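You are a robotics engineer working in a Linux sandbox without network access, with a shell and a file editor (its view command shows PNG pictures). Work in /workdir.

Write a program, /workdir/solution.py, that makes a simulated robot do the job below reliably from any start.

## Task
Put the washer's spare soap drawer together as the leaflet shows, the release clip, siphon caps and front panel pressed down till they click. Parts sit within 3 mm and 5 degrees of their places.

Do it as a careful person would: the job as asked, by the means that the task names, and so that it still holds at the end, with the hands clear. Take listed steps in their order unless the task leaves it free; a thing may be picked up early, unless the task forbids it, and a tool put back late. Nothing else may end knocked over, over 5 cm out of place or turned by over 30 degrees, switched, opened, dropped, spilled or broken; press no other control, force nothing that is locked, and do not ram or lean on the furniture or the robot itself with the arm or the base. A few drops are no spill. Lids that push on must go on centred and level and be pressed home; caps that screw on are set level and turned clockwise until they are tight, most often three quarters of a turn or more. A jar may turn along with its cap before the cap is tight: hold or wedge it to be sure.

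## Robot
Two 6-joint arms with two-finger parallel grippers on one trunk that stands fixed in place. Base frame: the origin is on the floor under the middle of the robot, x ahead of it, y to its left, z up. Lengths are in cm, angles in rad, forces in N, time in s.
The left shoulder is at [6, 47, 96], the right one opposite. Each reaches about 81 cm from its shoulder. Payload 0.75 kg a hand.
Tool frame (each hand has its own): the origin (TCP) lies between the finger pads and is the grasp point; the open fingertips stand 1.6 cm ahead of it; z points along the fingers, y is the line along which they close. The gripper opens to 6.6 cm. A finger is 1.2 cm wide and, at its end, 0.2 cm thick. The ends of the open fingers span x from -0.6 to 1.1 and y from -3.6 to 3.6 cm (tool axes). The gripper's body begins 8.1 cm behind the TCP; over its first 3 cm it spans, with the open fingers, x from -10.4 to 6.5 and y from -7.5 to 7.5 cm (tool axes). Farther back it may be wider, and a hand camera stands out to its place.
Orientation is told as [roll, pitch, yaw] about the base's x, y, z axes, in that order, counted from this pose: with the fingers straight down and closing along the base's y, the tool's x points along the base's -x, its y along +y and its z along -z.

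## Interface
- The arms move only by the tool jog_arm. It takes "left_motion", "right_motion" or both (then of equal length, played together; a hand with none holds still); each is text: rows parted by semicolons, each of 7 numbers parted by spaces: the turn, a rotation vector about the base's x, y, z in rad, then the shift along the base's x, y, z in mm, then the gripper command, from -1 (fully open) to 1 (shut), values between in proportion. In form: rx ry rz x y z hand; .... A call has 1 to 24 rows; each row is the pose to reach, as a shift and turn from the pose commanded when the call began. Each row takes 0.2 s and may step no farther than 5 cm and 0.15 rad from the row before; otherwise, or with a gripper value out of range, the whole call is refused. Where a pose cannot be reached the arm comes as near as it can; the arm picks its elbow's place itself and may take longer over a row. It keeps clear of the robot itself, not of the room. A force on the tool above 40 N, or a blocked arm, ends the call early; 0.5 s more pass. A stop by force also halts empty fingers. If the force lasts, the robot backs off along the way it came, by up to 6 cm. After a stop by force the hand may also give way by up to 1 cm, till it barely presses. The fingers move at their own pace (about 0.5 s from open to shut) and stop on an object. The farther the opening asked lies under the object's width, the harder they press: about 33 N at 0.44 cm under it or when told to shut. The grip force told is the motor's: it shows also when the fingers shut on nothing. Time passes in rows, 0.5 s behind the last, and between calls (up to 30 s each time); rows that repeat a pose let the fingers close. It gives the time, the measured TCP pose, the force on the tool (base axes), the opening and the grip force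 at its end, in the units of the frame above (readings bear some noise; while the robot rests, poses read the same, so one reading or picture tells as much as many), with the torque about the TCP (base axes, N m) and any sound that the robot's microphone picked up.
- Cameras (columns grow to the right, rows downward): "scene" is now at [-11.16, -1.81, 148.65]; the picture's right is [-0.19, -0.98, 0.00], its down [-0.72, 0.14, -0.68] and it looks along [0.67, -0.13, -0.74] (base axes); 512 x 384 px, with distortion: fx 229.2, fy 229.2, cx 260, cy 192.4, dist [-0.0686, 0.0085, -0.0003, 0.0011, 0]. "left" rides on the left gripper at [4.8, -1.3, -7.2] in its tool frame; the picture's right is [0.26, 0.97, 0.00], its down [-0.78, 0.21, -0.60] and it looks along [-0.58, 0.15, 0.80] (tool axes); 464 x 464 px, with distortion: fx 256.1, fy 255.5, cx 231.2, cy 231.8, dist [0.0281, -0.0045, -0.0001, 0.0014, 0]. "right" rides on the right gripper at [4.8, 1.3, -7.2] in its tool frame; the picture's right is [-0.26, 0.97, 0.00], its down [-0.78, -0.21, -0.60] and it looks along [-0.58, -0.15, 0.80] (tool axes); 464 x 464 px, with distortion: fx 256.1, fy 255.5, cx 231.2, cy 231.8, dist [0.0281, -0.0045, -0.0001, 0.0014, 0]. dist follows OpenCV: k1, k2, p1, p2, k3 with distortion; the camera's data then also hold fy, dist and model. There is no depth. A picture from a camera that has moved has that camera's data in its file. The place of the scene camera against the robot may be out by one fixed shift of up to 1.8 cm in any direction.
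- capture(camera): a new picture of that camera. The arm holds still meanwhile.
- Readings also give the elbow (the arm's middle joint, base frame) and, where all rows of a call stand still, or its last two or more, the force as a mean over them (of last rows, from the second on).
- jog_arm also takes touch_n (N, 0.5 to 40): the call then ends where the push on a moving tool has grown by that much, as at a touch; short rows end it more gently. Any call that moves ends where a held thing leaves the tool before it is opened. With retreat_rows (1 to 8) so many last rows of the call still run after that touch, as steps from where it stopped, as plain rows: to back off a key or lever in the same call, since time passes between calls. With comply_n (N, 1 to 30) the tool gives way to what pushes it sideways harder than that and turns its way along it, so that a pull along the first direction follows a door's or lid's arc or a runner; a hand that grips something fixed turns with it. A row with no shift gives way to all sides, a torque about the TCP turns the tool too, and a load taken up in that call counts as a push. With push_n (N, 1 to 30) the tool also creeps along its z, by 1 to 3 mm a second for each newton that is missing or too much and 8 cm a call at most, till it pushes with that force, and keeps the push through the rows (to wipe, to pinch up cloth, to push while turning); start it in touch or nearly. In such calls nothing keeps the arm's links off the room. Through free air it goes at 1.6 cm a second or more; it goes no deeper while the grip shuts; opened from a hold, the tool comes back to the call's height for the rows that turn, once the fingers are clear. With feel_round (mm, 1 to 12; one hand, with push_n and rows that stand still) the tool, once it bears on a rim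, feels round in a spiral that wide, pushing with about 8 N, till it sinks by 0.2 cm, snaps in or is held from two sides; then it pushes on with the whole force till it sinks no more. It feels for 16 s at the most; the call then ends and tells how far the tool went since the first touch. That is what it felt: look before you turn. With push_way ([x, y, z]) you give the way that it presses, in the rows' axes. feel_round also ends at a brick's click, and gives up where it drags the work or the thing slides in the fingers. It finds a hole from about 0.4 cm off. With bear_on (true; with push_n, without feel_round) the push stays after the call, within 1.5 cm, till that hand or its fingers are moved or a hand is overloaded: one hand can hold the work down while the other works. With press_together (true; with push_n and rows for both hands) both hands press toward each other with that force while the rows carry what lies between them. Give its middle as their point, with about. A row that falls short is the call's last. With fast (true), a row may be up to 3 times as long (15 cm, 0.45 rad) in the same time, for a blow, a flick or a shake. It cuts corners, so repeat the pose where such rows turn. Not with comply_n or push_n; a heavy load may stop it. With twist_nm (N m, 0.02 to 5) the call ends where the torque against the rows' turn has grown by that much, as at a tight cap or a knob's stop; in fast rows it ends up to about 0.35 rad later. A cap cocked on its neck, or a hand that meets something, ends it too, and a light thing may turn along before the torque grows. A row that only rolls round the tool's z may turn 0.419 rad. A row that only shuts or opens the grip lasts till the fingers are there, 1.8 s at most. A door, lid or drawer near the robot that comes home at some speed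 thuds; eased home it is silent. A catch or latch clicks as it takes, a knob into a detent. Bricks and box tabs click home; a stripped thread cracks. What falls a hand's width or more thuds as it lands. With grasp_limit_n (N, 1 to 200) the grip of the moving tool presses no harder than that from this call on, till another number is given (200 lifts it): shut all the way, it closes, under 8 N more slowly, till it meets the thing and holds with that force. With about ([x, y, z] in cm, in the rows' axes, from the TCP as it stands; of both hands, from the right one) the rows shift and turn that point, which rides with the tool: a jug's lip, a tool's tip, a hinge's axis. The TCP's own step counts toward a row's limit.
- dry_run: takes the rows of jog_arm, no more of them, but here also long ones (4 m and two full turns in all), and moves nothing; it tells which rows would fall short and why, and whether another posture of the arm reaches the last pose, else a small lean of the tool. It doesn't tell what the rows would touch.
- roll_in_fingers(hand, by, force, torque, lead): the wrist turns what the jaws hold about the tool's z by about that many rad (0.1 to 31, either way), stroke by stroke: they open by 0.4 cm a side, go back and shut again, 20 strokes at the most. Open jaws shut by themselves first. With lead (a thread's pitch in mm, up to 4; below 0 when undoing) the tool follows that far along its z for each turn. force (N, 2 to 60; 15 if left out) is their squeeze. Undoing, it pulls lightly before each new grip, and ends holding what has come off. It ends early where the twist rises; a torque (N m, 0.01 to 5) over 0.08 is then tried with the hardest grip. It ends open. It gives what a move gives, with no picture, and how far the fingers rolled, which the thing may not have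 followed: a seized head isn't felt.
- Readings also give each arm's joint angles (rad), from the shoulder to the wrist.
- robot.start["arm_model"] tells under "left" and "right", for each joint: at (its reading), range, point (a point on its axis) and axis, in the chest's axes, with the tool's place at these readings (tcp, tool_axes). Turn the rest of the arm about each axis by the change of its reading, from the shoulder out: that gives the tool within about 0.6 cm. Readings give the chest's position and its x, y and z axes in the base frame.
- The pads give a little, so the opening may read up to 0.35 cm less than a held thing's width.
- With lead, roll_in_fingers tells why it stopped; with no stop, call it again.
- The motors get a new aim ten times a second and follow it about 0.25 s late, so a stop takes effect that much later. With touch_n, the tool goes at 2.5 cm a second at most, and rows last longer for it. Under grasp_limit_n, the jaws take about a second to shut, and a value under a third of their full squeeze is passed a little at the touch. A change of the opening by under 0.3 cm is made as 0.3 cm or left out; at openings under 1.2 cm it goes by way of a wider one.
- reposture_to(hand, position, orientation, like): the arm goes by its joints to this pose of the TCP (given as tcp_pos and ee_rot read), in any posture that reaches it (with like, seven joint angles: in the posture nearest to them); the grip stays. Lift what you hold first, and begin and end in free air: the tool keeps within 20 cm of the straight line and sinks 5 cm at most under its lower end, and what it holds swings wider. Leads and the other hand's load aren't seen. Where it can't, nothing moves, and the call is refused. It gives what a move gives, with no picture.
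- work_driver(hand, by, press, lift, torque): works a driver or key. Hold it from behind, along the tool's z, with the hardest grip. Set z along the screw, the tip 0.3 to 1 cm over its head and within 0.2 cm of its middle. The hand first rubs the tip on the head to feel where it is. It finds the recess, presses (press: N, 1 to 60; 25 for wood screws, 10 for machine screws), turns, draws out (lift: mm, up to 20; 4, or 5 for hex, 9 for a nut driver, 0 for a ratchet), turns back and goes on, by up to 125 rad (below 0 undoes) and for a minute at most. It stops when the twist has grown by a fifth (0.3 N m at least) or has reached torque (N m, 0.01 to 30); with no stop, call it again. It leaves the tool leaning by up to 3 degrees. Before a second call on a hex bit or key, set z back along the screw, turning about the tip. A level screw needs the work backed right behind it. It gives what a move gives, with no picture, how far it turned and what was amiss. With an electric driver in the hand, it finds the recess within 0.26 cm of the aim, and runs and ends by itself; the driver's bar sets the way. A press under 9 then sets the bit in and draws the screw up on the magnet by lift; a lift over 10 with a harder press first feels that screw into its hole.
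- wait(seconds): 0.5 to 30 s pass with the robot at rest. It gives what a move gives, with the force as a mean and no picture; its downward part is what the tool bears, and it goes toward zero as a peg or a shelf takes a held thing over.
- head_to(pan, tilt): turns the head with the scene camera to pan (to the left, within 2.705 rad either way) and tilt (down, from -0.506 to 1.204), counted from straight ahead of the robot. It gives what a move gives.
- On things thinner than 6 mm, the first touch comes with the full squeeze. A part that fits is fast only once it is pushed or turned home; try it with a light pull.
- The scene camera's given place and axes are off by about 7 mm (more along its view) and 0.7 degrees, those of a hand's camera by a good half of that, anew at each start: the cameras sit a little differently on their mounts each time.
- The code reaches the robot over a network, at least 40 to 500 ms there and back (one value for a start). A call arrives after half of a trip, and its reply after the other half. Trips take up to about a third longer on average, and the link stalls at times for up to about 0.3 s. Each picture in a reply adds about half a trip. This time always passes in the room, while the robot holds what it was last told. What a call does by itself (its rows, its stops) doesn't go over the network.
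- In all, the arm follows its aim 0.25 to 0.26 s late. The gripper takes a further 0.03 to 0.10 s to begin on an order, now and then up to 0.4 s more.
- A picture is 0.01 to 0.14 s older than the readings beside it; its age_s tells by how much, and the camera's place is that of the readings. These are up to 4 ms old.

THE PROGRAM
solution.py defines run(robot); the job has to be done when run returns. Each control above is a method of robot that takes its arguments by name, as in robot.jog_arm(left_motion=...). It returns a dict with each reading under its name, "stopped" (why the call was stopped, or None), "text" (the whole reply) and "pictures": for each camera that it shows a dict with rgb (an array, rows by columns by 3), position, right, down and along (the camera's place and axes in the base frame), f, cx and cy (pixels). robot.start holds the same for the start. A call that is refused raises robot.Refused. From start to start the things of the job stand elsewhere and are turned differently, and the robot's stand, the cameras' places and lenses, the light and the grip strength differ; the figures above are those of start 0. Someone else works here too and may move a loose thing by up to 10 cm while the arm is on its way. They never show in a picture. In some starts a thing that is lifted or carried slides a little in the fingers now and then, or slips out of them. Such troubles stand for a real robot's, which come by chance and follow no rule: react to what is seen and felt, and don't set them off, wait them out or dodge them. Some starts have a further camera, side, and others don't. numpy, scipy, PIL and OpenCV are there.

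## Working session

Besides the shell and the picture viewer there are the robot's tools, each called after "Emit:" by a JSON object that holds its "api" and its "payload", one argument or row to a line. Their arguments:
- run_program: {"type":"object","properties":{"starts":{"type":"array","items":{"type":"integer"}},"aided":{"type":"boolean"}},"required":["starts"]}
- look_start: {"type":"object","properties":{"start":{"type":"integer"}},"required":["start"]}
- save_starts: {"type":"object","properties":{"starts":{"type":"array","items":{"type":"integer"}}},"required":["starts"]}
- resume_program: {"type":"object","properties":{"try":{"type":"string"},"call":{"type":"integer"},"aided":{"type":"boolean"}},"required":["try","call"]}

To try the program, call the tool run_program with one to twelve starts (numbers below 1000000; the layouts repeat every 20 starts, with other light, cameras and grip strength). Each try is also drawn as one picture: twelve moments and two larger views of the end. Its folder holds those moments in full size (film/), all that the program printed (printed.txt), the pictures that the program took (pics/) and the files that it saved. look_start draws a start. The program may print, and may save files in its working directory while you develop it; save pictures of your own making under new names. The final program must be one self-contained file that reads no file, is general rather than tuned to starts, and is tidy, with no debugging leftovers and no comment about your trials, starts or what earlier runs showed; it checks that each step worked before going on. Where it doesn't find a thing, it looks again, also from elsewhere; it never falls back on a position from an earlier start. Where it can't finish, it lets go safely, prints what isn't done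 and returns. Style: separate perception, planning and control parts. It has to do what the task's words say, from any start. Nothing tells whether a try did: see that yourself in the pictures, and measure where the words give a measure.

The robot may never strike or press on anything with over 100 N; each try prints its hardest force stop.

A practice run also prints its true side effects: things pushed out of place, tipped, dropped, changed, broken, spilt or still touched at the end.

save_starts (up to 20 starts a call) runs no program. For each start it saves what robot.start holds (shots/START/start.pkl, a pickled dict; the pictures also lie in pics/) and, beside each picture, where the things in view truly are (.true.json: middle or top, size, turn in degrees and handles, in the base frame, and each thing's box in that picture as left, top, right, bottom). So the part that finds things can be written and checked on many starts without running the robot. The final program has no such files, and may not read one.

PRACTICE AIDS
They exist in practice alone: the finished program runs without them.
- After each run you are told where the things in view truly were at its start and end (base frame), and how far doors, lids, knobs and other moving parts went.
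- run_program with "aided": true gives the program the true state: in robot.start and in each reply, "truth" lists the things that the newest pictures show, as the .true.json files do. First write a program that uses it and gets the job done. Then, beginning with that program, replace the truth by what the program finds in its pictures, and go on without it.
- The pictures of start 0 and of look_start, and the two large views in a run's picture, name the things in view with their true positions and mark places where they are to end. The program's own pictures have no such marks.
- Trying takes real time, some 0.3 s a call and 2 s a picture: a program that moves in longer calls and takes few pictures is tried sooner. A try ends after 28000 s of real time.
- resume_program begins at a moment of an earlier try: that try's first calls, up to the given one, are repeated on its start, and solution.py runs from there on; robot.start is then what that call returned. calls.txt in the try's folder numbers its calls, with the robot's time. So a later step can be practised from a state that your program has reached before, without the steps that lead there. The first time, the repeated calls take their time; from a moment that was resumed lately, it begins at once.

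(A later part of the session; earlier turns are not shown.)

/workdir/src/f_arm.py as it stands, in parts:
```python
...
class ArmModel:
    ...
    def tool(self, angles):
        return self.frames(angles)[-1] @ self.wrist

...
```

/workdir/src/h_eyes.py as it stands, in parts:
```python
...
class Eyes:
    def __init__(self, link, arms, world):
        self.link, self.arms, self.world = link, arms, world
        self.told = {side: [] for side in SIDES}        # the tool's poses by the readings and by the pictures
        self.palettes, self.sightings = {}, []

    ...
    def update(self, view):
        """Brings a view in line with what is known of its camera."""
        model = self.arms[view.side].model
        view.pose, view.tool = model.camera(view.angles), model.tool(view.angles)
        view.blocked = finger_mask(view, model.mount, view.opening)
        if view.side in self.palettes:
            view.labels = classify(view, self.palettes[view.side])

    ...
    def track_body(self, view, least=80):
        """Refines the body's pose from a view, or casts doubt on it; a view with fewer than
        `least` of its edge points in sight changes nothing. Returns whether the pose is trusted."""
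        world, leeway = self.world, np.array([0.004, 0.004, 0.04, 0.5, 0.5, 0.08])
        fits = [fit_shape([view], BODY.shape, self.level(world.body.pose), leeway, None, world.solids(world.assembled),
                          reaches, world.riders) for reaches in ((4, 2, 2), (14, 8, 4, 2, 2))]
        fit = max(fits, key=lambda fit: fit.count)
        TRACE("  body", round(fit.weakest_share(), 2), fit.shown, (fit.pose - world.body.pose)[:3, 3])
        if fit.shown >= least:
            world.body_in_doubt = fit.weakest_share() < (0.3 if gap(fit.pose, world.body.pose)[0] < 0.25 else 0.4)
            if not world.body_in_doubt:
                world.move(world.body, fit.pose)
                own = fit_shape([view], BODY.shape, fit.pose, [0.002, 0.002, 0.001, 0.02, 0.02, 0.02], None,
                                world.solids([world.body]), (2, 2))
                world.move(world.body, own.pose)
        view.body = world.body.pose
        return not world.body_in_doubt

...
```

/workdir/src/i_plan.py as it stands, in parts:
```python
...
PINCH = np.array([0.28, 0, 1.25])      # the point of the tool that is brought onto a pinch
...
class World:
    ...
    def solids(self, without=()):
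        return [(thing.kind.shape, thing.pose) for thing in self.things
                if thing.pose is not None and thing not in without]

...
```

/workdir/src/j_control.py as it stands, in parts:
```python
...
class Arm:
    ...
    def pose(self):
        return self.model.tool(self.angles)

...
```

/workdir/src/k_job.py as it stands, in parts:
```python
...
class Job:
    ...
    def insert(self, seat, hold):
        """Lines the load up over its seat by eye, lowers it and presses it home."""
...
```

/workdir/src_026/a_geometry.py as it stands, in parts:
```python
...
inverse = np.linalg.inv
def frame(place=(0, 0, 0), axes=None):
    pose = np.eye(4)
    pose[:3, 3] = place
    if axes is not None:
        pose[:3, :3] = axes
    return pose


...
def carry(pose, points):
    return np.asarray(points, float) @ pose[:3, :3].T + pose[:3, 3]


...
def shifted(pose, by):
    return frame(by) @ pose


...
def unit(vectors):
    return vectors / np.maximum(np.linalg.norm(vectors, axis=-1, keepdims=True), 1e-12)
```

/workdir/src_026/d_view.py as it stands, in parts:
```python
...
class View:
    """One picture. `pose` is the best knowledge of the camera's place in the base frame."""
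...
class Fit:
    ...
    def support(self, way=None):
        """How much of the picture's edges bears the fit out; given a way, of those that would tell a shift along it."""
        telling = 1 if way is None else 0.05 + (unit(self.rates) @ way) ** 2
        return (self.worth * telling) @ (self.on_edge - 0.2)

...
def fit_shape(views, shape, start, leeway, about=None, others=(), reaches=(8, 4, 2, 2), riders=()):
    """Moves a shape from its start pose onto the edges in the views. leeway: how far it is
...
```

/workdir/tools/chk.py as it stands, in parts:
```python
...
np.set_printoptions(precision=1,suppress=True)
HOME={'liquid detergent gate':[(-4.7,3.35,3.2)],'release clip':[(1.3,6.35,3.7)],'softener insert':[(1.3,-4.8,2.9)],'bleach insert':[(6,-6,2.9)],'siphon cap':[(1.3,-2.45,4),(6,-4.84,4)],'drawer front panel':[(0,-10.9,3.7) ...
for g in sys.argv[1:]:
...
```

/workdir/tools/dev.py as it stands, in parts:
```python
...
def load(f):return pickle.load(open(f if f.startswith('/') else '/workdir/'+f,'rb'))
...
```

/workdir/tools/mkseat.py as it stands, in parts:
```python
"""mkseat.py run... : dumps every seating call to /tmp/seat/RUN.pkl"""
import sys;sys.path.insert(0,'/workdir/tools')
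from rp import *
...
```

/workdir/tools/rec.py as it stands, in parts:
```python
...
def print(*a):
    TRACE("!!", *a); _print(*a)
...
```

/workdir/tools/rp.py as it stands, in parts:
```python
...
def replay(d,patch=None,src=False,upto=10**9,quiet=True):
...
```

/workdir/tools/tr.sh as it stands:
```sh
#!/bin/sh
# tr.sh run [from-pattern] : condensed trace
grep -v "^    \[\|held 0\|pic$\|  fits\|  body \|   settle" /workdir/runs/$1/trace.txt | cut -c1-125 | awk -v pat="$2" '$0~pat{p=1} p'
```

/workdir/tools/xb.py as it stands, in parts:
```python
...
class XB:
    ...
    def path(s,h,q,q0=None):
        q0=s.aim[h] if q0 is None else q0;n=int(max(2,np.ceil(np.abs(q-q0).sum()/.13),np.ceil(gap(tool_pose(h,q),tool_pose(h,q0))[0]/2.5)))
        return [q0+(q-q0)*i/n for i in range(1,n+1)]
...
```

View /workdir/v/a.png

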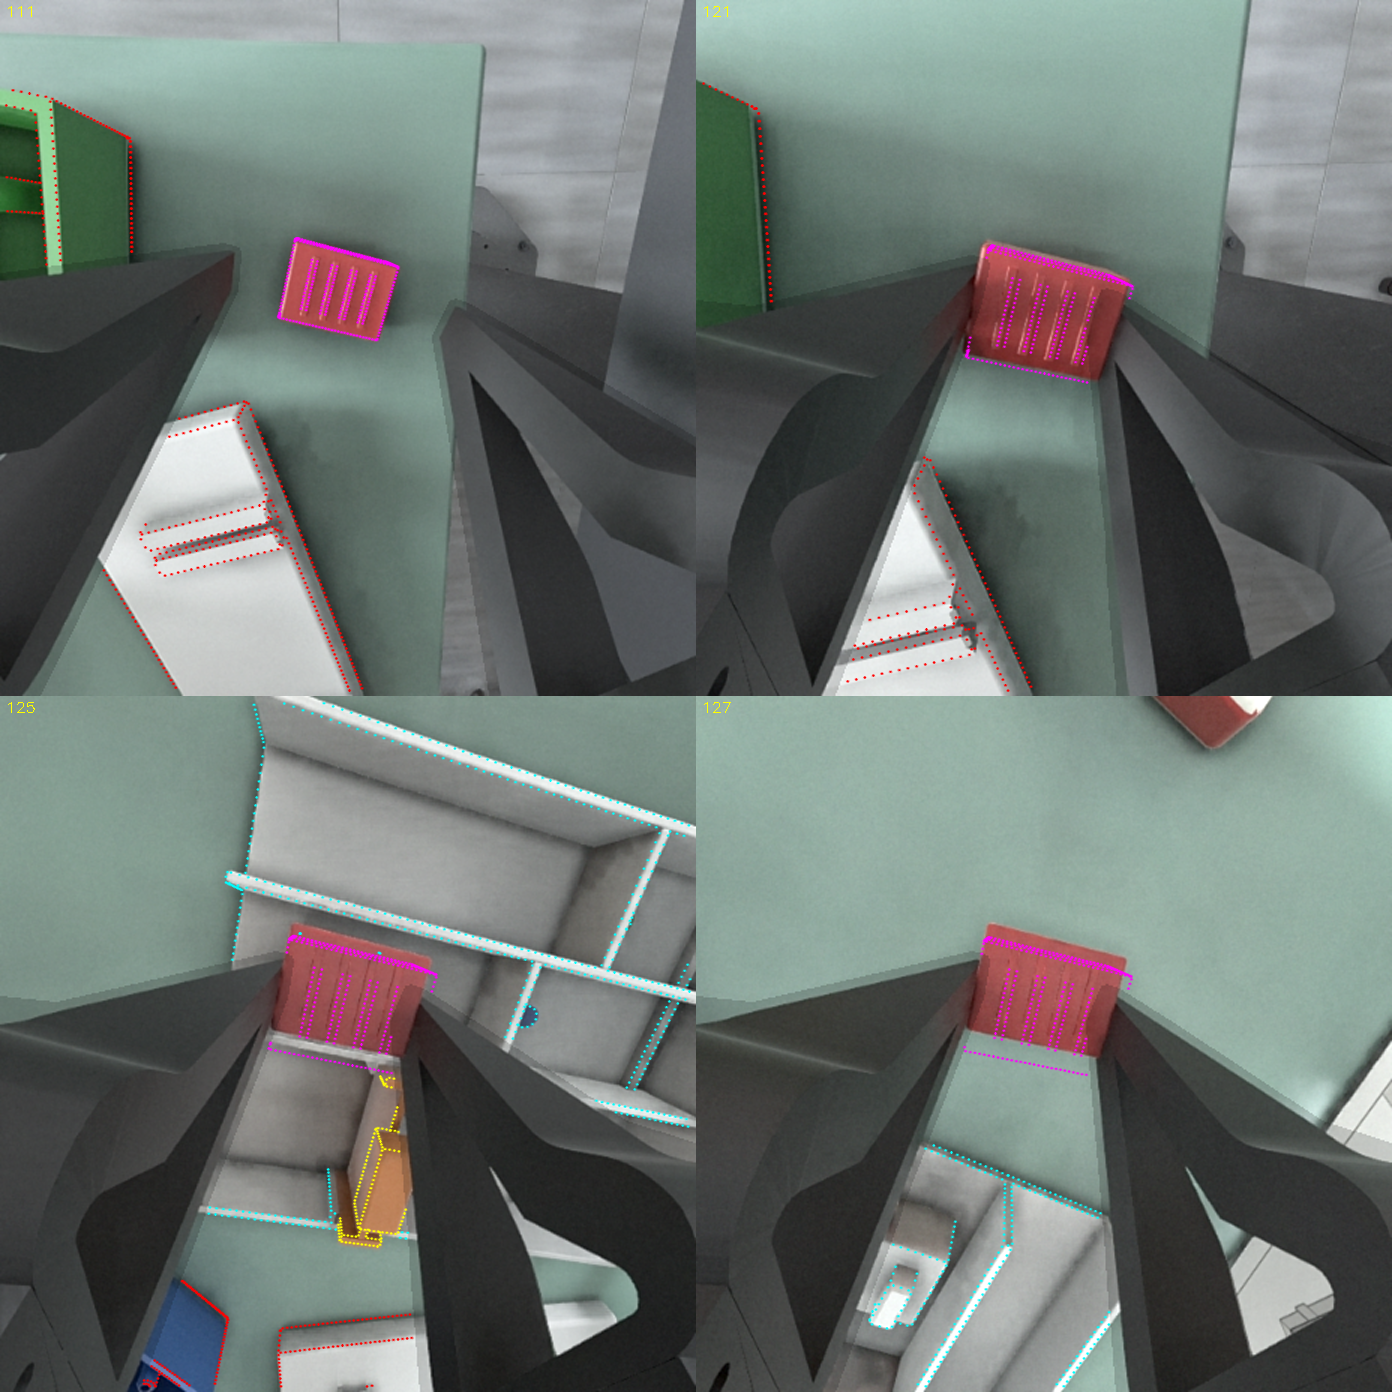

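```bash
cd /workdir && cat > /tmp/u11.py <<'E'
import sys;sys.path.insert(0,'/workdir/tools')
from rp import *
def patch(ns):
    E=ns['Eyes'];f=E.track_held
    def th(s,part,view,held):
        if ns['fake'].i>=125:
            g=ns;others,pinch=s.world.solids([part]),view.tool@g['frame'](g['PINCH'])
            down=g['unit'](view.tool[2,:3]*(-1,0,-1));print('down',down,'tool z',view.tool[:3,2])
            R=[]
            for x in np.arange(-.9,1,.3):
              for z in np.arange(-.6,1.3,.3):
                fit=g['fit_shape']([view],part.kind.shape,view.tool@g['shifted'](held,(x,0,z)),[0.02,0.04,0.02,0.1,0.1,0.1],pinch,others,(6,3,2,2))
                R.append((fit.support(),fit.share,x,z,fit))
            R.sort(key=lambda r:-r[0])
            for r in R[:8]:
                h=g['inverse'](view.tool)@r[4].pose;m=part.kind.shape.middle
                print(np.round(r[:4],2),g['carry'](h,m)-g['carry'](held,m),np.degrees(g['turn_of'](h@g['inverse'](held))),g['carry'](r[4].pose,m))
            print('held mid',g['carry'](held,m),'body',s.world.body.pose[:3,3])
        return f(s,part,view,held)
    E.track_held=th
replay('029_start199',patch,upto=128)
E
OMP_NUM_THREADS=1 python3 /tmp/u11.py; grep -h "SLID\|held 0" runs/02[2-9]*/trace.txt | awk '{print $1,$2}' | python3 -c "
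import sys,numpy as np
R=[l.split() for l in sys.stdin]
for k in ('held','SLID'):
    v=np.array([float(r[1]) for r in R if r[0]==k]);print(k,len(v),np.sort(v)[:24],np.percentile(v,[5,25,50]))"
```

```text
down [-0.33  0.    0.94] tool z [ 0.33 -0.01 -0.94]
[43.72  0.55  0.3   0.3 ] [ 0.22 -0.02  0.39] [ 0.11 -0.57  0.26] [51.92 13.46 80.68]
[42.71  0.56  0.3   0.6 ] [ 0.2  -0.01  0.44] [ 0.28 -0.46  0.23] [51.92 13.45 80.62]
[42.7   0.56 -0.    0.6 ] [ 0.19 -0.01  0.46] [ 0.14 -0.39  0.12] [51.92 13.45 80.6 ]
[38.88  0.54  0.3   0.  ] [ 0.24 -0.02  0.34] [-0.17 -0.69  0.3 ] [51.93 13.46 80.73]
[32.84  0.53 -0.    0.9 ] [0.17 0.   0.53] [-0.04 -0.26 -0.03] [51.92 13.43 80.53]
[32.31  0.48  0.6  -0.3 ] [ 0.51 -0.15 -0.39] [-0.1  -0.43  0.36] [51.94 13.6  81.5 ]
[31.35  0.48  0.3  -0.3 ] [ 0.5  -0.15 -0.37] [ 0.   -0.42  0.39] [51.93 13.6  81.49]
[30.81  0.59  0.9  -0.3 ] [ 0.96 -0.08 -0.57] [-0.48  2.04 -0.11] [52.3  13.53 81.82]
held mid [0.33 0.02 1.23] body [50.21  6.99 73.81]
down [-0.33 -0.    0.94] tool z [-0.08  0.32 -0.94]
[47.29  0.61  0.3   0.3 ] [ 0.18 -0.    0.44] [-0.07 -0.71  0.18] [50.8  25.23 77.82]
[45.54  0.62 -0.    0.3 ] [ 0.18 -0.    0.46] [-0.01 -0.65  0.18] [50.8  25.23 77.8 ]
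[45.34  0.62  0.3   0.6 ] [ 0.17 -0.    0.48] [ 0.09 -0.6   0.18] [50.8  25.23 77.78]
[45.23  0.6   0.3   0.  ] [ 0.2  -0.01  0.4 ] [-0.13 -0.82  0.21] [50.8  25.24 77.86]
[43.39  0.62 -0.    0.6 ] [ 0.16 -0.    0.5 ] [ 0.12 -0.52  0.17] [50.8  25.23 77.76]
[42.43  0.61 -0.    0.9 ] [0.14 0.   0.54] [ 0.15 -0.41  0.18] [50.81 25.23 77.72]
[16.89  0.52 -0.3   1.2 ] [-0.15 -0.    1.36] [ 0.29 -0.54  0.29] [50.81 25.22 76.84]
[14.78  0.52 -0.    1.2 ] [-0.04  0.1   1.06] [-0.71 -0.54  0.18] [50.9  25.25 77.16]
held mid [0.33 0.02 1.23] body [50.21  6.99 73.81]
replay: End('end at 128')
held 1966 [0.38 0.39 0.4  0.41 0.41 0.41 0.41 0.42 0.42 0.42 0.42 0.43 0.43 0.43
 0.43 0.43 0.43 0.43 0.43 0.44 0.45 0.45 0.45 0.45] [0.49 0.6  0.66]
SLID 144 [0.21 0.21 0.21 0.21 0.21 0.22 0.22 0.22 0.22 0.23 0.23 0.23 0.39 0.43
 0.45 0.45 0.45 0.46 0.48 0.49 0.49 0.5  0.51 0.51] [0.22 0.55 0.64]
```

```bash
cd /workdir && mkdir -p /tmp/hd && cat > tools/dumpheld.py <<'E'
"""dumpheld.py run : saves the inputs of each track_held call to /tmp/hd"""
import sys;sys.path.insert(0,'/workdir/tools')
from rp import *
NAME={'detergent gate':'liquid detergent gate','front panel':'drawer front panel'}
D=[]
def patch(ns):
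    E=ns['Eyes'];f=E.track_held;carry=ns['carry']
    def th(s,part,view,held):
        out=f(s,part,view,held);fk=ns['fake']
        T=fk.log[fk.i][2].get('truth') or []
        c=[t for t in T if t['name']==NAME.get(part.name,part.name)]
        a=carry(view.tool@held,part.kind.shape.middle)
        c=min(c,key=lambda t:np.linalg.norm(np.array(t['centre'])-a)) if c else None
        D.append(dict(i=fk.i,name=part.name,pic=fk.log[fk.i][2]['pictures'][view.side],pose=view.pose,tool=view.tool,blocked=np.packbits(view.blocked),held=held,out=out,truth=c,
             others=[(t.name,t.pose) for t in s.world.things if t.pose is not None and t is not part],labels=view.labels))
        return out
    E.track_held=th
replay(sys.argv[1],patch)
pickle.dump(D,open('/tmp/hd/'+sys.argv[1]+'.pkl','wb'))
E
(ls -d runs/029* runs/028* runs/026* | sort -r | sed 's/runs.//' | OMP_NUM_THREADS=1 xargs -P2 -I{} sh -c 'python3 tools/dumpheld.py {} > /dev/null 2>&1') ; ls /tmp/hd | wc -l
```

```text
Still running in the background as job /tmp/bash_jobs.1000/8b025b9824e8 (pid 11571).
```

```bash
cd /workdir && sh tools/tr.sh 029_start200 "^front panel" | head -70; sh tools/tr.sh 029_start195 "^front panel" | head -30
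```

```text
front panel [('l', 1, 1.4), ('l', 0, 1.4)] t 647.0
  confirm 0.66 0.92 375 [-0.    0.04  0.01]
  grasp [ 0.01 -0.01 -0.06] opening 1.31 1.4
  taken 0.63 [ 0.02  0.05 -0.02]
  miss [-0.15  0.01  7.05] [-0.45  0.73 -0.07]
  miss [-0.05 -0.19  5.13] [0.56 0.07 0.11]
  miss [-0.02 -0.06  5.09] [-0.62  0.26  0.24]
  SLID 0.49 6 8 [0.02 0.02 0.13] [-0.11  1.05  0.11]
  miss [-0.04  0.    4.47] [-0.52  1.    0.48]
  blocked
  miss [ 0.03 -0.14  5.18] [ 0.35 -0.46  0.13]
  miss [ 0.02 -0.04  5.38] [-0.34 -0.83  0.12]
  miss [ 0.1  -0.03  4.35] [ 0.25 -0.29  0.54]
  blocked
  miss [-0.07 -0.15  5.05] [ 0.27  0.5  -0.23]
  SLID 0.49 4 8 [0.02 0.04 0.14] [-0.16  0.94 -0.14]
  miss [-0.24 -0.01  4.46] [-0.49  1.14 -0.75]
  blocked
  miss [ 0.14 -0.13  5.31] [ 0.56 -0.28  0.78]
  miss [-0.08  0.01  5.14] [-0.41 -0.04 -0.06]
  miss [-0.08 -0.05  5.28] [ 0.16 -0.49 -0.06]
  SLID 0.45 4 7 [0.03 0.01 0.21] [-0.26  1.89  0.08]
  miss [-0.08  0.07  4.62] [-0.25  1.03  0.36]
  blocked
!! front panel: the front panel does not go in
  down [ 0.07 -0.15  0.18]
front panel [('l', 0, 1.4), ('l', 0, 1.4)] t 797.3
  confirm 0.55 0.73 261 [-0.01  0.73 -0.01]
!! front panel: things stand otherwise at the front panel
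front panel [('l', 0, 1.4), ('l', 0, 1.4)] t 799.2
  confirm 0.56 0.75 275 [-0.01 -0.03 -0.  ]
  grasp [ 0.05 -0.    0.06] opening 1.31 1.4
  taken 0.72 [ 0.01 -0.02 -0.01]
  miss [-0.11 -0.26  7.28] [ 0.06 -0.39 -0.12]
  miss [-0.04 -0.09  5.4 ] [ 0.12  0.02 -0.21]
  miss [ 0.01 -0.    0.19] [ 0.16 -0.2   0.19]
# 460 jog_arm snap None False
  press 14 [-0.01  0.   -0.2 ] [ 5.9 -5.4 12. ] 0.7
  clicked True drop 0.0
  seating front panel [0.   0.03 0.04] 0.3
  seating detergent gate [-0.03 -0.06  0.07] 1.1
  seating release clip [ 0.01 -0.06  0.04] 1.3
  seating softener insert [-0.06 -0.    0.  ] 0.2
  seating bleach insert [-0.02 -0.08 -0.01] 0.8
  seating siphon cap [-0.05  0.03 -0.09] 0.6
  seating siphon cap [ 0.03 -0.06 -0.09] 0.7
  seating front panel [-0.02 -0.06 -0.  ] 0.3
!! The drawer is put together.
!! calls 474 pics 87 cpu 100
front panel [('l', 35, 1.95), ('l', 60, 1.95), ('l', 0, 1.4), ('l', 0, 1.4)] t 658.2
  confirm 0.25 0.48 314 [ 0.55  0.05 -0.03]
!! front panel: the front panel is no longer there
search ['front panel'] [35.4  11.8  75.76]
search ['front panel'] [35.4  16.6  75.76]
search ['front panel'] [37.   16.6  75.76]
  found pale 0.65 0.94 [35.33  9.25 74.88]
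front panel [('l', 6, 1.95), ('l', 5, 1.95), ('l', 45, 1.95), ('l', 50, 1.95), ('l', 0, 1.4), ('l', 0, 1.4)] t 677.3
  confirm 0.81 1.1 291 [ 0.02  0.03 -0.02]
  grasp [-0.01  0.16 -0.08] opening 1.81 1.95
  taken 0.73 [ 0.01  0.1  -0.02]
  down [ 0.13 -0.04  0.05]
front panel [('l', 45, 1.95), ('l', 50, 1.95), ('l', 0, 1.4), ('l', 0, 1.4)] t 720.4
  confirm 0.73 1.01 211 [ 0.04 -0.05 -0.05]
  grasp [ 0.1  -0.02  0.06] opening 1.8 1.95
  taken 0.61 [ 0.07 -0.34 -0.04]
  down [-0.06  0.23  0.04]
front panel [('l', 0, 1.4), ('l', 0, 1.4)] t 762.6
  confirm 0.8 1.04 316 [-0.16 -0.06  0.04]
  grasp [ 0.02 -0.04 -0.06] opening 1.31 1.4
  taken 0.77 [-0.03 -0.03 -0.03]
  miss [ 0.1  -0.01  7.27] [ 0.21 -0.14 -0.26]
  miss [ 0.12 -0.17  5.21] [0.15 0.15 0.07]
  miss [-0.04 -0.11  5.21] [-0.13  0.12 -0.14]
  miss [-0.   -0.01  0.25] [-0.05  0.65  0.18]
# 439 jog_arm snap None False
  press 14 [-0.11  0.06 -0.29] [-5.2  4.   8.8] 0.467
  clicked True drop 0.0
  seating front panel [-0.02 -0.03 -0.  ] 0.1
  seating detergent gate [-0.05 -0.    0.08] 0.3
```

```bash
cd /workdir && python3 - <<'E'
import pickle,numpy as np
L=pickle.load(open('runs/029_start200/rec.pkl','rb'))
for j,(n,k,o) in enumerate(L):
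    if n=='capture' and 350<j<462:
        T={t['name']:t for t in o['truth']}
        b,p=T.get('soap drawer body'),T.get('drawer front panel')
        if b and p:
            a=np.radians(b['yaw']);d=np.array(p['centre'])-b['centre']
            print(j,np.round([d[0]*np.cos(a)+d[1]*np.sin(a),-d[0]*np.sin(a)+d[1]*np.cos(a)+10.9,d[2]-1.3],2),p['yaw']-b['yaw'],p['tilt'],b['centre'])
E
grep -n "pic$\|  miss\|held\|SLID\|blocked" runs/029_start200/trace.txt | awk -F: '{print $2}' | awk '/# 36[0-9] pic/{p=1} p' | head -60 | cut -c1-100
```

```text
353 [ 0.12 -0.11  5.2 ] 0.0 0 [48.4, 5.2, 76.4]
356 [ 0.22 -0.01  5.1 ] 0.0 1 [48.4, 5.2, 76.4]
361 [ 0.32 -0.02  4.4 ] 0.0 0 [48.5, 5.2, 76.4]
367 [ 0.32 -0.12  5.2 ] 0.0 1 [48.5, 5.2, 76.4]
372 [ 0.32 -0.12  5.4 ] 0.0 1 [48.5, 5.2, 76.4]
378 [ 0.32 -0.02  4.4 ] 0.0 0 [48.5, 5.1, 76.4]
386 [ 0.32 -0.12  5.2 ] 0.0 0 [48.5, 5.1, 76.4]
391 [ 0.32 -0.02  4.4 ] 0.0 0 [48.5, 5.1, 76.4]
396 [ 0.52 -0.12  5.2 ] 0.0 1 [48.5, 5.1, 76.4]
399 [ 0.42 -0.02  5.1 ] 0.0 1 [48.5, 5.1, 76.4]
403 [ 0.52 -0.02  5.3 ] 0.0 1 [48.5, 5.1, 76.4]
408 [0.62 0.07 4.4 ] 0.0 0 [48.5, 5.1, 76.4]
413 [-1.41 -6.46  3.2 ] 179.0 1 [48.5, 5.1, 76.4]
424 [-1.1  -6.37 -0.1 ] 178.0 0 [48.5, 5.1, 76.4]
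426 [-1.1  -6.37 -0.1 ] 178.0 0 [48.5, 5.1, 76.4]
436 [-1.1  -6.37 -0.1 ] 178.0 0 [48.5, 5.1, 76.4]
440 [-0.19 -0.2   7.2 ] 0.0 1 [48.5, 5.1, 76.4]
446 [-0.08 -0.    5.4 ] 0.0 0 [48.5, 5.1, 76.4]
459 [ 0.02 -0.01  0.2 ] 0.0 0 [48.5, 5.1, 76.4]
# 361 pic
  SLID 0.49 6 8 [0.02 0.02 0.13] [-0.11  1.05  0.11]
  miss [-0.04  0.    4.47] [-0.52  1.    0.48]
  blocked
# 367 pic
  held 0.52 7 7 [-0.    0.04 -0.03] [ 0.02 -0.39  0.11]
  miss [ 0.03 -0.14  5.18] [ 0.35 -0.46  0.13]
# 372 pic
  held 0.53 7 8 [-0.01  0.04 -0.04] [ 0.13 -0.5   0.11]
  miss [ 0.02 -0.04  5.38] [-0.34 -0.83  0.12]
# 378 pic
  held 0.51 7 7 [-0.   -0.02 -0.01] [-0.05  1.23  0.3 ]
  miss [ 0.1  -0.03  4.35] [ 0.25 -0.29  0.54]
  blocked
# 386 pic
  held 0.54 7 8 [-0.    0.02 -0.01] [ 0.03  0.47 -0.13]
  miss [-0.07 -0.15  5.05] [ 0.27  0.5  -0.23]
# 391 pic
  SLID 0.49 4 8 [0.02 0.04 0.14] [-0.16  0.94 -0.14]
  miss [-0.24 -0.01  4.46] [-0.49  1.14 -0.75]
  blocked
# 396 pic
  held 0.51 8 8 [-0.    0.07 -0.01] [ 0.07 -0.34  0.05]
  miss [ 0.14 -0.13  5.31] [ 0.56 -0.28  0.78]
# 399 pic
  held 0.48 8 8 [-0.01  0.09 -0.05] [ 0.02 -0.11 -0.03]
  miss [-0.08  0.01  5.14] [-0.41 -0.04 -0.06]
# 403 pic
  held 0.52 8 8 [-0.    0.07 -0.02] [ 0.03 -0.28  0.05]
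  miss [-0.08 -0.05  5.28] [ 0.16 -0.49 -0.06]
# 408 pic
  SLID 0.45 4 7 [0.03 0.01 0.21] [-0.26  1.89  0.08]
  miss [-0.08  0.07  4.62] [-0.25  1.03  0.36]
  blocked
# 413 pic
  held 0.43 6 6 [ 0.01 -0.   -0.05] [ 0.06 -0.15  0.08]
# 424 pic
# 426 pic
# 436 pic
# 440 pic
  held 0.71 6 6 [ 0.   -0.01 -0.01] [ 0.01 -0.23 -0.04]
  miss [-0.11 -0.26  7.28] [ 0.06 -0.39 -0.12]
# 446 pic
  held 0.74 7 7 [ 0.   -0.    0.01] [-0.01  0.07 -0.07]
  miss [-0.04 -0.09  5.4 ] [ 0.12  0.02 -0.21]
# 459 pic
  held 0.8 7 7 [0.01 0.   0.02] [ 0.01 -0.07 -0.04]
  miss [ 0.01 -0.    0.19] [ 0.16 -0.2   0.19]
# 464 pic
# 466 pic
# 468 pic
# 470 pic
```

```bash
sleep 420; ls /tmp/hd | wc -l
```

```text
36
```

```bash
cd /workdir && cat > tools/hd.py <<'E'
"""offline experiments on track_held: from hd import *; for run,d,view,kind,others in cases(glob)"""
import os;os.environ['OMP_NUM_THREADS']='1'
import glob,pickle,numpy as np,time,sys
ns={'TRACE':lambda *a:None};exec(''.join(open(f).read() for f in sorted(glob.glob('/workdir/src/*.py'))),ns)
globals().update({k:v for k,v in ns.items() if not k.startswith('__')})
np.set_printoptions(precision=2,suppress=True,linewidth=200)
KIND={t.name:t.kind for t in World().things}
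def cases(files):
    for f in files:
        for d in pickle.load(open(f,'rb')):
            v=View(d['pic']);v.pose,v.tool,v.labels=d['pose'],d['tool'],d['labels']
            v.blocked=np.unpackbits(d['blocked'])[:v.height*v.width].reshape(v.height,v.width)>0
            yield os.path.basename(f)[:-4],d,v,KIND[d['name']],[(KIND[n].shape,p) for n,p in d['others']]
E
cat > /tmp/u12.py <<'E'
import sys;sys.path.insert(0,'/workdir/tools')
from hd import *
R=[]
for run,d,view,kind,others in cases(sorted(glob.glob('/tmp/hd/*.pkl'))[int(sys.argv[1])::2]):
    held=d['held'];pinch=view.tool@frame(PINCH);down=unit(view.tool[2,:3]*(-1,0,-1));side=np.cross(Y,down)
    F=[]
    for a in np.arange(-0.6,0.61,0.15):
        for w in np.arange(-0.45,1.6,0.15):
            if abs(a)>0.31+0.3*max(w,0):continue
            fit=fit_shape([view],kind.shape,view.tool@shifted(held,w*down+a*side),[0.02,0.02,0.02,0.05,0.04,0.05],pinch,others,(3,2,2))
            h=inverse(view.tool)@fit.pose;m=carry(inverse(held),PINCH);dd=carry(h-held,m)
            F.append((w,a,dd@down,dd@side,fit.share,fit.support(),fit.support(down),fit.support(side),fit.support(view.tool[:3,:3]@down),fit.support(view.tool[:3,:3]@side),*carry(fit.pose,kind.shape.middle)))
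    R.append((run,d['i'],d['name'],d['truth'],d['others'][0][1],None if d['out'] is None else carry(view.tool@d['out'],kind.shape.middle),np.array(F)))
pickle.dump(R,open(f'/tmp/u12_{sys.argv[1]}.pkl','wb'))
E
(time python3 /tmp/u12.py 0 &  python3 /tmp/u12.py 1; wait) 2>&1 | tail -5
```

```text
real	7m46.730s
user	7m43.309s
sys	0m0.455s
```

```bash
cd /workdir; ls; wc -l src/*.py; cat src/h_eyes.py
```

```text
pics
runs
shots
solution.py
src
src_017
src_019
src_021
src_022
src_024
src_025
src_026
start0
tools
v
    80 src/a_geometry.py
   100 src/b_shape.py
   164 src/c_parts.py
   143 src/d_view.py
    47 src/e_hand.py
   124 src/f_arm.py
   264 src/g_find.py
   196 src/h_eyes.py
   584 src/i_plan.py
   194 src/j_control.py
   471 src/k_job.py
  2367 total


# ======================================================================================
# Perception: what stands where, kept up to date from the hands' cameras
# ======================================================================================

class Thing:
    """A part of the kit: its pose (None while it is not found), where it was last seen,
    the views that show it at that pose, its seat once it is in it, whether it has been heard
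    to click and seen at home there, the holds that have failed on it, and how often it was set down."""

    def __init__(self, name, kind):
        self.name, self.kind = name, kind
        self.pose = self.last_seen = self.seat = None
        self.views, self.clicked, self.at_home = [], False, False
        self.failed_holds, self.set_downs = [], 0

    @property
    def middle(self):
        return carry(self.pose, self.kind.shape.middle)

    def lose(self):
        if self.pose is not None:
            self.last_seen = self.middle
        self.pose, self.seat, self.views, self.clicked, self.at_home = None, None, [], False, False


class Eyes:
    def __init__(self, link, arms, world):
        self.link, self.arms, self.world = link, arms, world
        self.told = {side: [] for side in SIDES}        # the tool's poses by the readings and by the pictures
        self.palettes, self.sightings = {}, []

    def look(self, arm):
        view = View(self.link.call("capture", camera=arm.side)["pictures"][arm.side])
        view.side, view.opening, view.angles = arm.side, arm.opening, self.angles_at(arm.side, view.pose)
        self.update(view)
        return view

    def angles_at(self, side, camera):
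        """The joint readings that go with a picture's camera pose. The arm may have crept since
        they were last told; else the two differ by a shift fixed in the room and one fixed in the tool."""
        told = self.told[side]
        told.append((read_pose(side, self.link.reply), camera @ inverse(GIVEN_MOUNT[side])))
        slopes = np.concatenate([np.c_[np.eye(3), read[:3, :3]] for read, _ in told])
        misses = np.concatenate([(pictured - read)[:3, 3] for read, pictured in told])
        shifts = np.linalg.solve(slopes.T @ slopes + np.diag([0.01] * 3 + [0.05] * 3), slopes.T @ misses)
        return joint_angles(side, shifted(told[-1][1], -slopes[-3:] @ shifts))

    def update(self, view):
        """Brings a view in line with what is known of its camera."""
        model = self.arms[view.side].model
        view.pose, view.tool = model.camera(view.angles), model.tool(view.angles)
        view.blocked = finger_mask(view, model.mount, view.opening)
        if view.side in self.palettes:
            view.labels = classify(view, self.palettes[view.side])

    def level(self, pose):
        return turn(Z * heading(pose[:3, 0]), (*pose[:2, 3], self.world.table))

    def sight_body(self, view):
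        world, known = self.world, self.world.body.pose
        guesses = body_guesses(view, world.table) + ([] if known is None else [known])
        return fit_body(view, guesses, world.riders, world.solids(world.assembled))

    def note_body(self, view):
        """Seeks the empty body anywhere in a view, and notes the sighting for the calibration."""
        fit = self.sight_body(view)
        if fit.share > 0.6 and fit.count > 250:
            self.sightings.append((view.side, view.angles, inverse(view.pose) @ fit.pose))
            self.world.body.pose = self.level(fit.pose)

    def find_body(self, view):
        """Seeks the body, with what sits in it, anywhere in a view."""
        before, fit = self.world.body.pose, self.sight_body(view)
        if fit.count > 150:
            self.world.move(self.world.body, self.level(fit.pose))
            if not self.track_body(view, 250):
                self.world.move(self.world.body, before)

    def calibrate(self, views):
        """Learns the cameras' mounts, the arms' errors, the table's height and the colours."""
        for arm in self.arms.values():
            mount = find_mount([view for view in views if view.side == arm.side][:5], GIVEN_MOUNT[arm.side])
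            arm.model = ArmModel(arm.side, mount)
        fits = [calibrate(self.models, self.sightings, self.world.table, moved_after)
                for moved_after in range(len(self.sightings))]
        TRACE("calibrate", np.array([fit[0] for fit in fits]).round())
        _, models, self.world.table, self.world.body.pose = min(fits, key=lambda fit: fit[0])
        self.world.body_in_doubt = False
        for side, arm in self.arms.items():
            arm.model = models[side]
            own = [view for view in views if view.side == side]
            for view in own:
                self.update(view)
            self.palettes[side] = measure_palette(own, self.world.body.pose)
            for view in own:
                self.update(view)

    @property
    def models(self):
        return {side: arm.model for side, arm in self.arms.items()}

    def find_parts(self, views, least, remap):
        """Seeks the missing parts: the coloured ones first, as the pale ones are harder to tell."""
        world, volume = self.world, None
        missing = [part for part in world.parts if part.pose is None]
        for part in sorted(missing, key=lambda part: (part.kind.colour == "pale", part.kind is CAP)):
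            known = [thing for thing in world.things if thing.pose is not None]
            if volume is None or part.kind.colour == "pale":
                volume = colour_volume(views, world.table, known)
                if remap:
                    world.ground = Ground(volume, world.table, known)
            fit = find_part(part.kind, views, volume, world.ground, world.solids(), least)
            if fit:
                part.pose, part.views = fit.pose, best_views(views, part.kind, fit.pose, world.solids(), 4)
                world.ground.explain(part.kind.shape, part.pose)

    def refit(self, part, view, pose):
        """The merit and the fit of a part that should stand on the table about at a pose."""
        others = self.world.solids([part])
        fits = [fit_on_table([view], part.kind, pose, others, reaches) for reaches in ((4, 2, 2), (14, 8, 4, 2))]
        return max(((merit([view], part.kind, fit, others), fit) for fit in fits), key=lambda entry: entry[0])

    def confirm(self, part, view):
        """Whether a close view shows a loose part about where it was; refines its pose."""
        sureness, fit = self.refit(part, view, part.pose)
        TRACE("  confirm", round(fit.share, 2), round(sureness, 2), fit.shown, carry(fit.pose - part.pose, part.kind.shape.middle))
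        if sureness < SURE or part.kind.gap(fit.pose, part.pose)[0] > 1.2:
            return False
        earlier = part.views[-3:] if part.kind.gap(fit.pose, part.pose)[0] < 0.3 else []
        if earlier:
            fit = fit_look_alikes(earlier + [view], part.kind, fit.pose, self.world.solids([part]), 0.05)
        part.pose, part.views = fit.pose, earlier + [view]
        return True

    def track_body(self, view, least=80):
        """Refines the body's pose from a view, or casts doubt on it; a view with fewer than
        `least` of its edge points in sight changes nothing. Returns whether the pose is trusted."""
        world, leeway = self.world, np.array([0.004, 0.004, 0.04, 0.5, 0.5, 0.08])
        fits = [fit_shape([view], BODY.shape, self.level(world.body.pose), leeway, None, world.solids(world.assembled),
                          reaches, world.riders) for reaches in ((4, 2, 2), (14, 8, 4, 2, 2))]
        fit = max(fits, key=lambda fit: fit.count)
        TRACE("  body", round(fit.weakest_share(), 2), fit.shown, (fit.pose - world.body.pose)[:3, 3])
        if fit.shown >= least:
            world.body_in_doubt = fit.weakest_share() < (0.3 if gap(fit.pose, world.body.pose)[0] < 0.25 else 0.4)
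            if not world.body_in_doubt:
                world.move(world.body, fit.pose)
                own = fit_shape([view], BODY.shape, fit.pose, [0.002, 0.002, 0.001, 0.02, 0.02, 0.02], None,
                                world.solids([world.body]), (2, 2))
                world.move(world.body, own.pose)
        view.body = world.body.pose
        return not world.body_in_doubt

    def review(self, view, spare=None):
        """Gives up the poses of things that a view ought to show well, and does not."""
        world = self.world
        for thing in [world.body] + world.loose:
            shown = len(seen_edges(view, thing.kind.shape, thing.pose, world.solids([thing]))[0])
            far = np.linalg.norm(thing.middle - view.pose[:3, 3]) > 26
            if thing is spare or far or shown < 0.25 * len(thing.kind.shape.points):
                continue
            if thing is world.body:
                self.track_body(view)
            elif self.refit(thing, view, thing.pose)[0] < 0.6 * SURE:
                TRACE("review lost", thing.name)
                thing.lose()

    def track_held(self, part, view, held):
        """The pose in the tool's frame of a part that was last held at `held`, or None.
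        It may have slid down between the pads."""
        others, pinch = self.world.solids([part]), view.tool @ frame(PINCH)
        down = unit(view.tool[2, :3] * (-1, 0, -1))

        def fit_from(way):
            return fit_shape([view], part.kind.shape, view.tool @ shifted(held, way * down),
                             [0.02, 0.02, 0.02, 0.05, 0.04, 0.05], pinch, others, (3, 2, 2))

        stayed = fit_from(0)
        slid = max(map(fit_from, np.arange(-0.45, 1.6, 0.15)), key=lambda fit: fit.support(down))
        fit = slid if slid.support(down) > 1.15 * stayed.support(down) + 1 else stayed
        TRACE("  held" if fit is stayed else "  SLID", round(fit.share, 2), round(stayed.support(down)), round(slid.support(down)), carry(fit.pose - view.tool @ held, carry(inverse(held), PINCH)), turn_of(inverse(view.tool @ held) @ fit.pose) * 57.3)
        return inverse(view.tool) @ fit.pose if fit.share > 0.25 else None

    def seating(self, part, views):
        """A part's pose in the frame of its seat, or None if it is not seen there."""
        home, body = self.world.home(part.seat), self.world.body.pose
        for view in views:
            view.pose, view.body = body @ inverse(view.body) @ view.pose, body
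        leeway, others = [0.03, 0.03, 0.03, 0.12, 0.12, 0.2], self.world.solids([part])
        fits = [fit_shape(views, part.kind.shape, shifted(home, lift * Z), leeway, None, others, (4, 3, 2))
                for lift in np.arange(0, part.seat.guided + 0.3, 0.3)]
        fit = max(fits, key=lambda fit: fit.support() * (1.1 if fit is fits[0] else 1))
        TRACE("  fits", np.array([((fit.pose - home)[2, 3], fit.share, fit.support()) for fit in (fits[0], fit)]).ravel())
        in_colour = part.kind.colour == "pale" or edges_in_colour(views, part.kind, fit.pose, others) > 0.3
        return inverse(home) @ fit.pose if fit.share > 0.28 and in_colour else None
```

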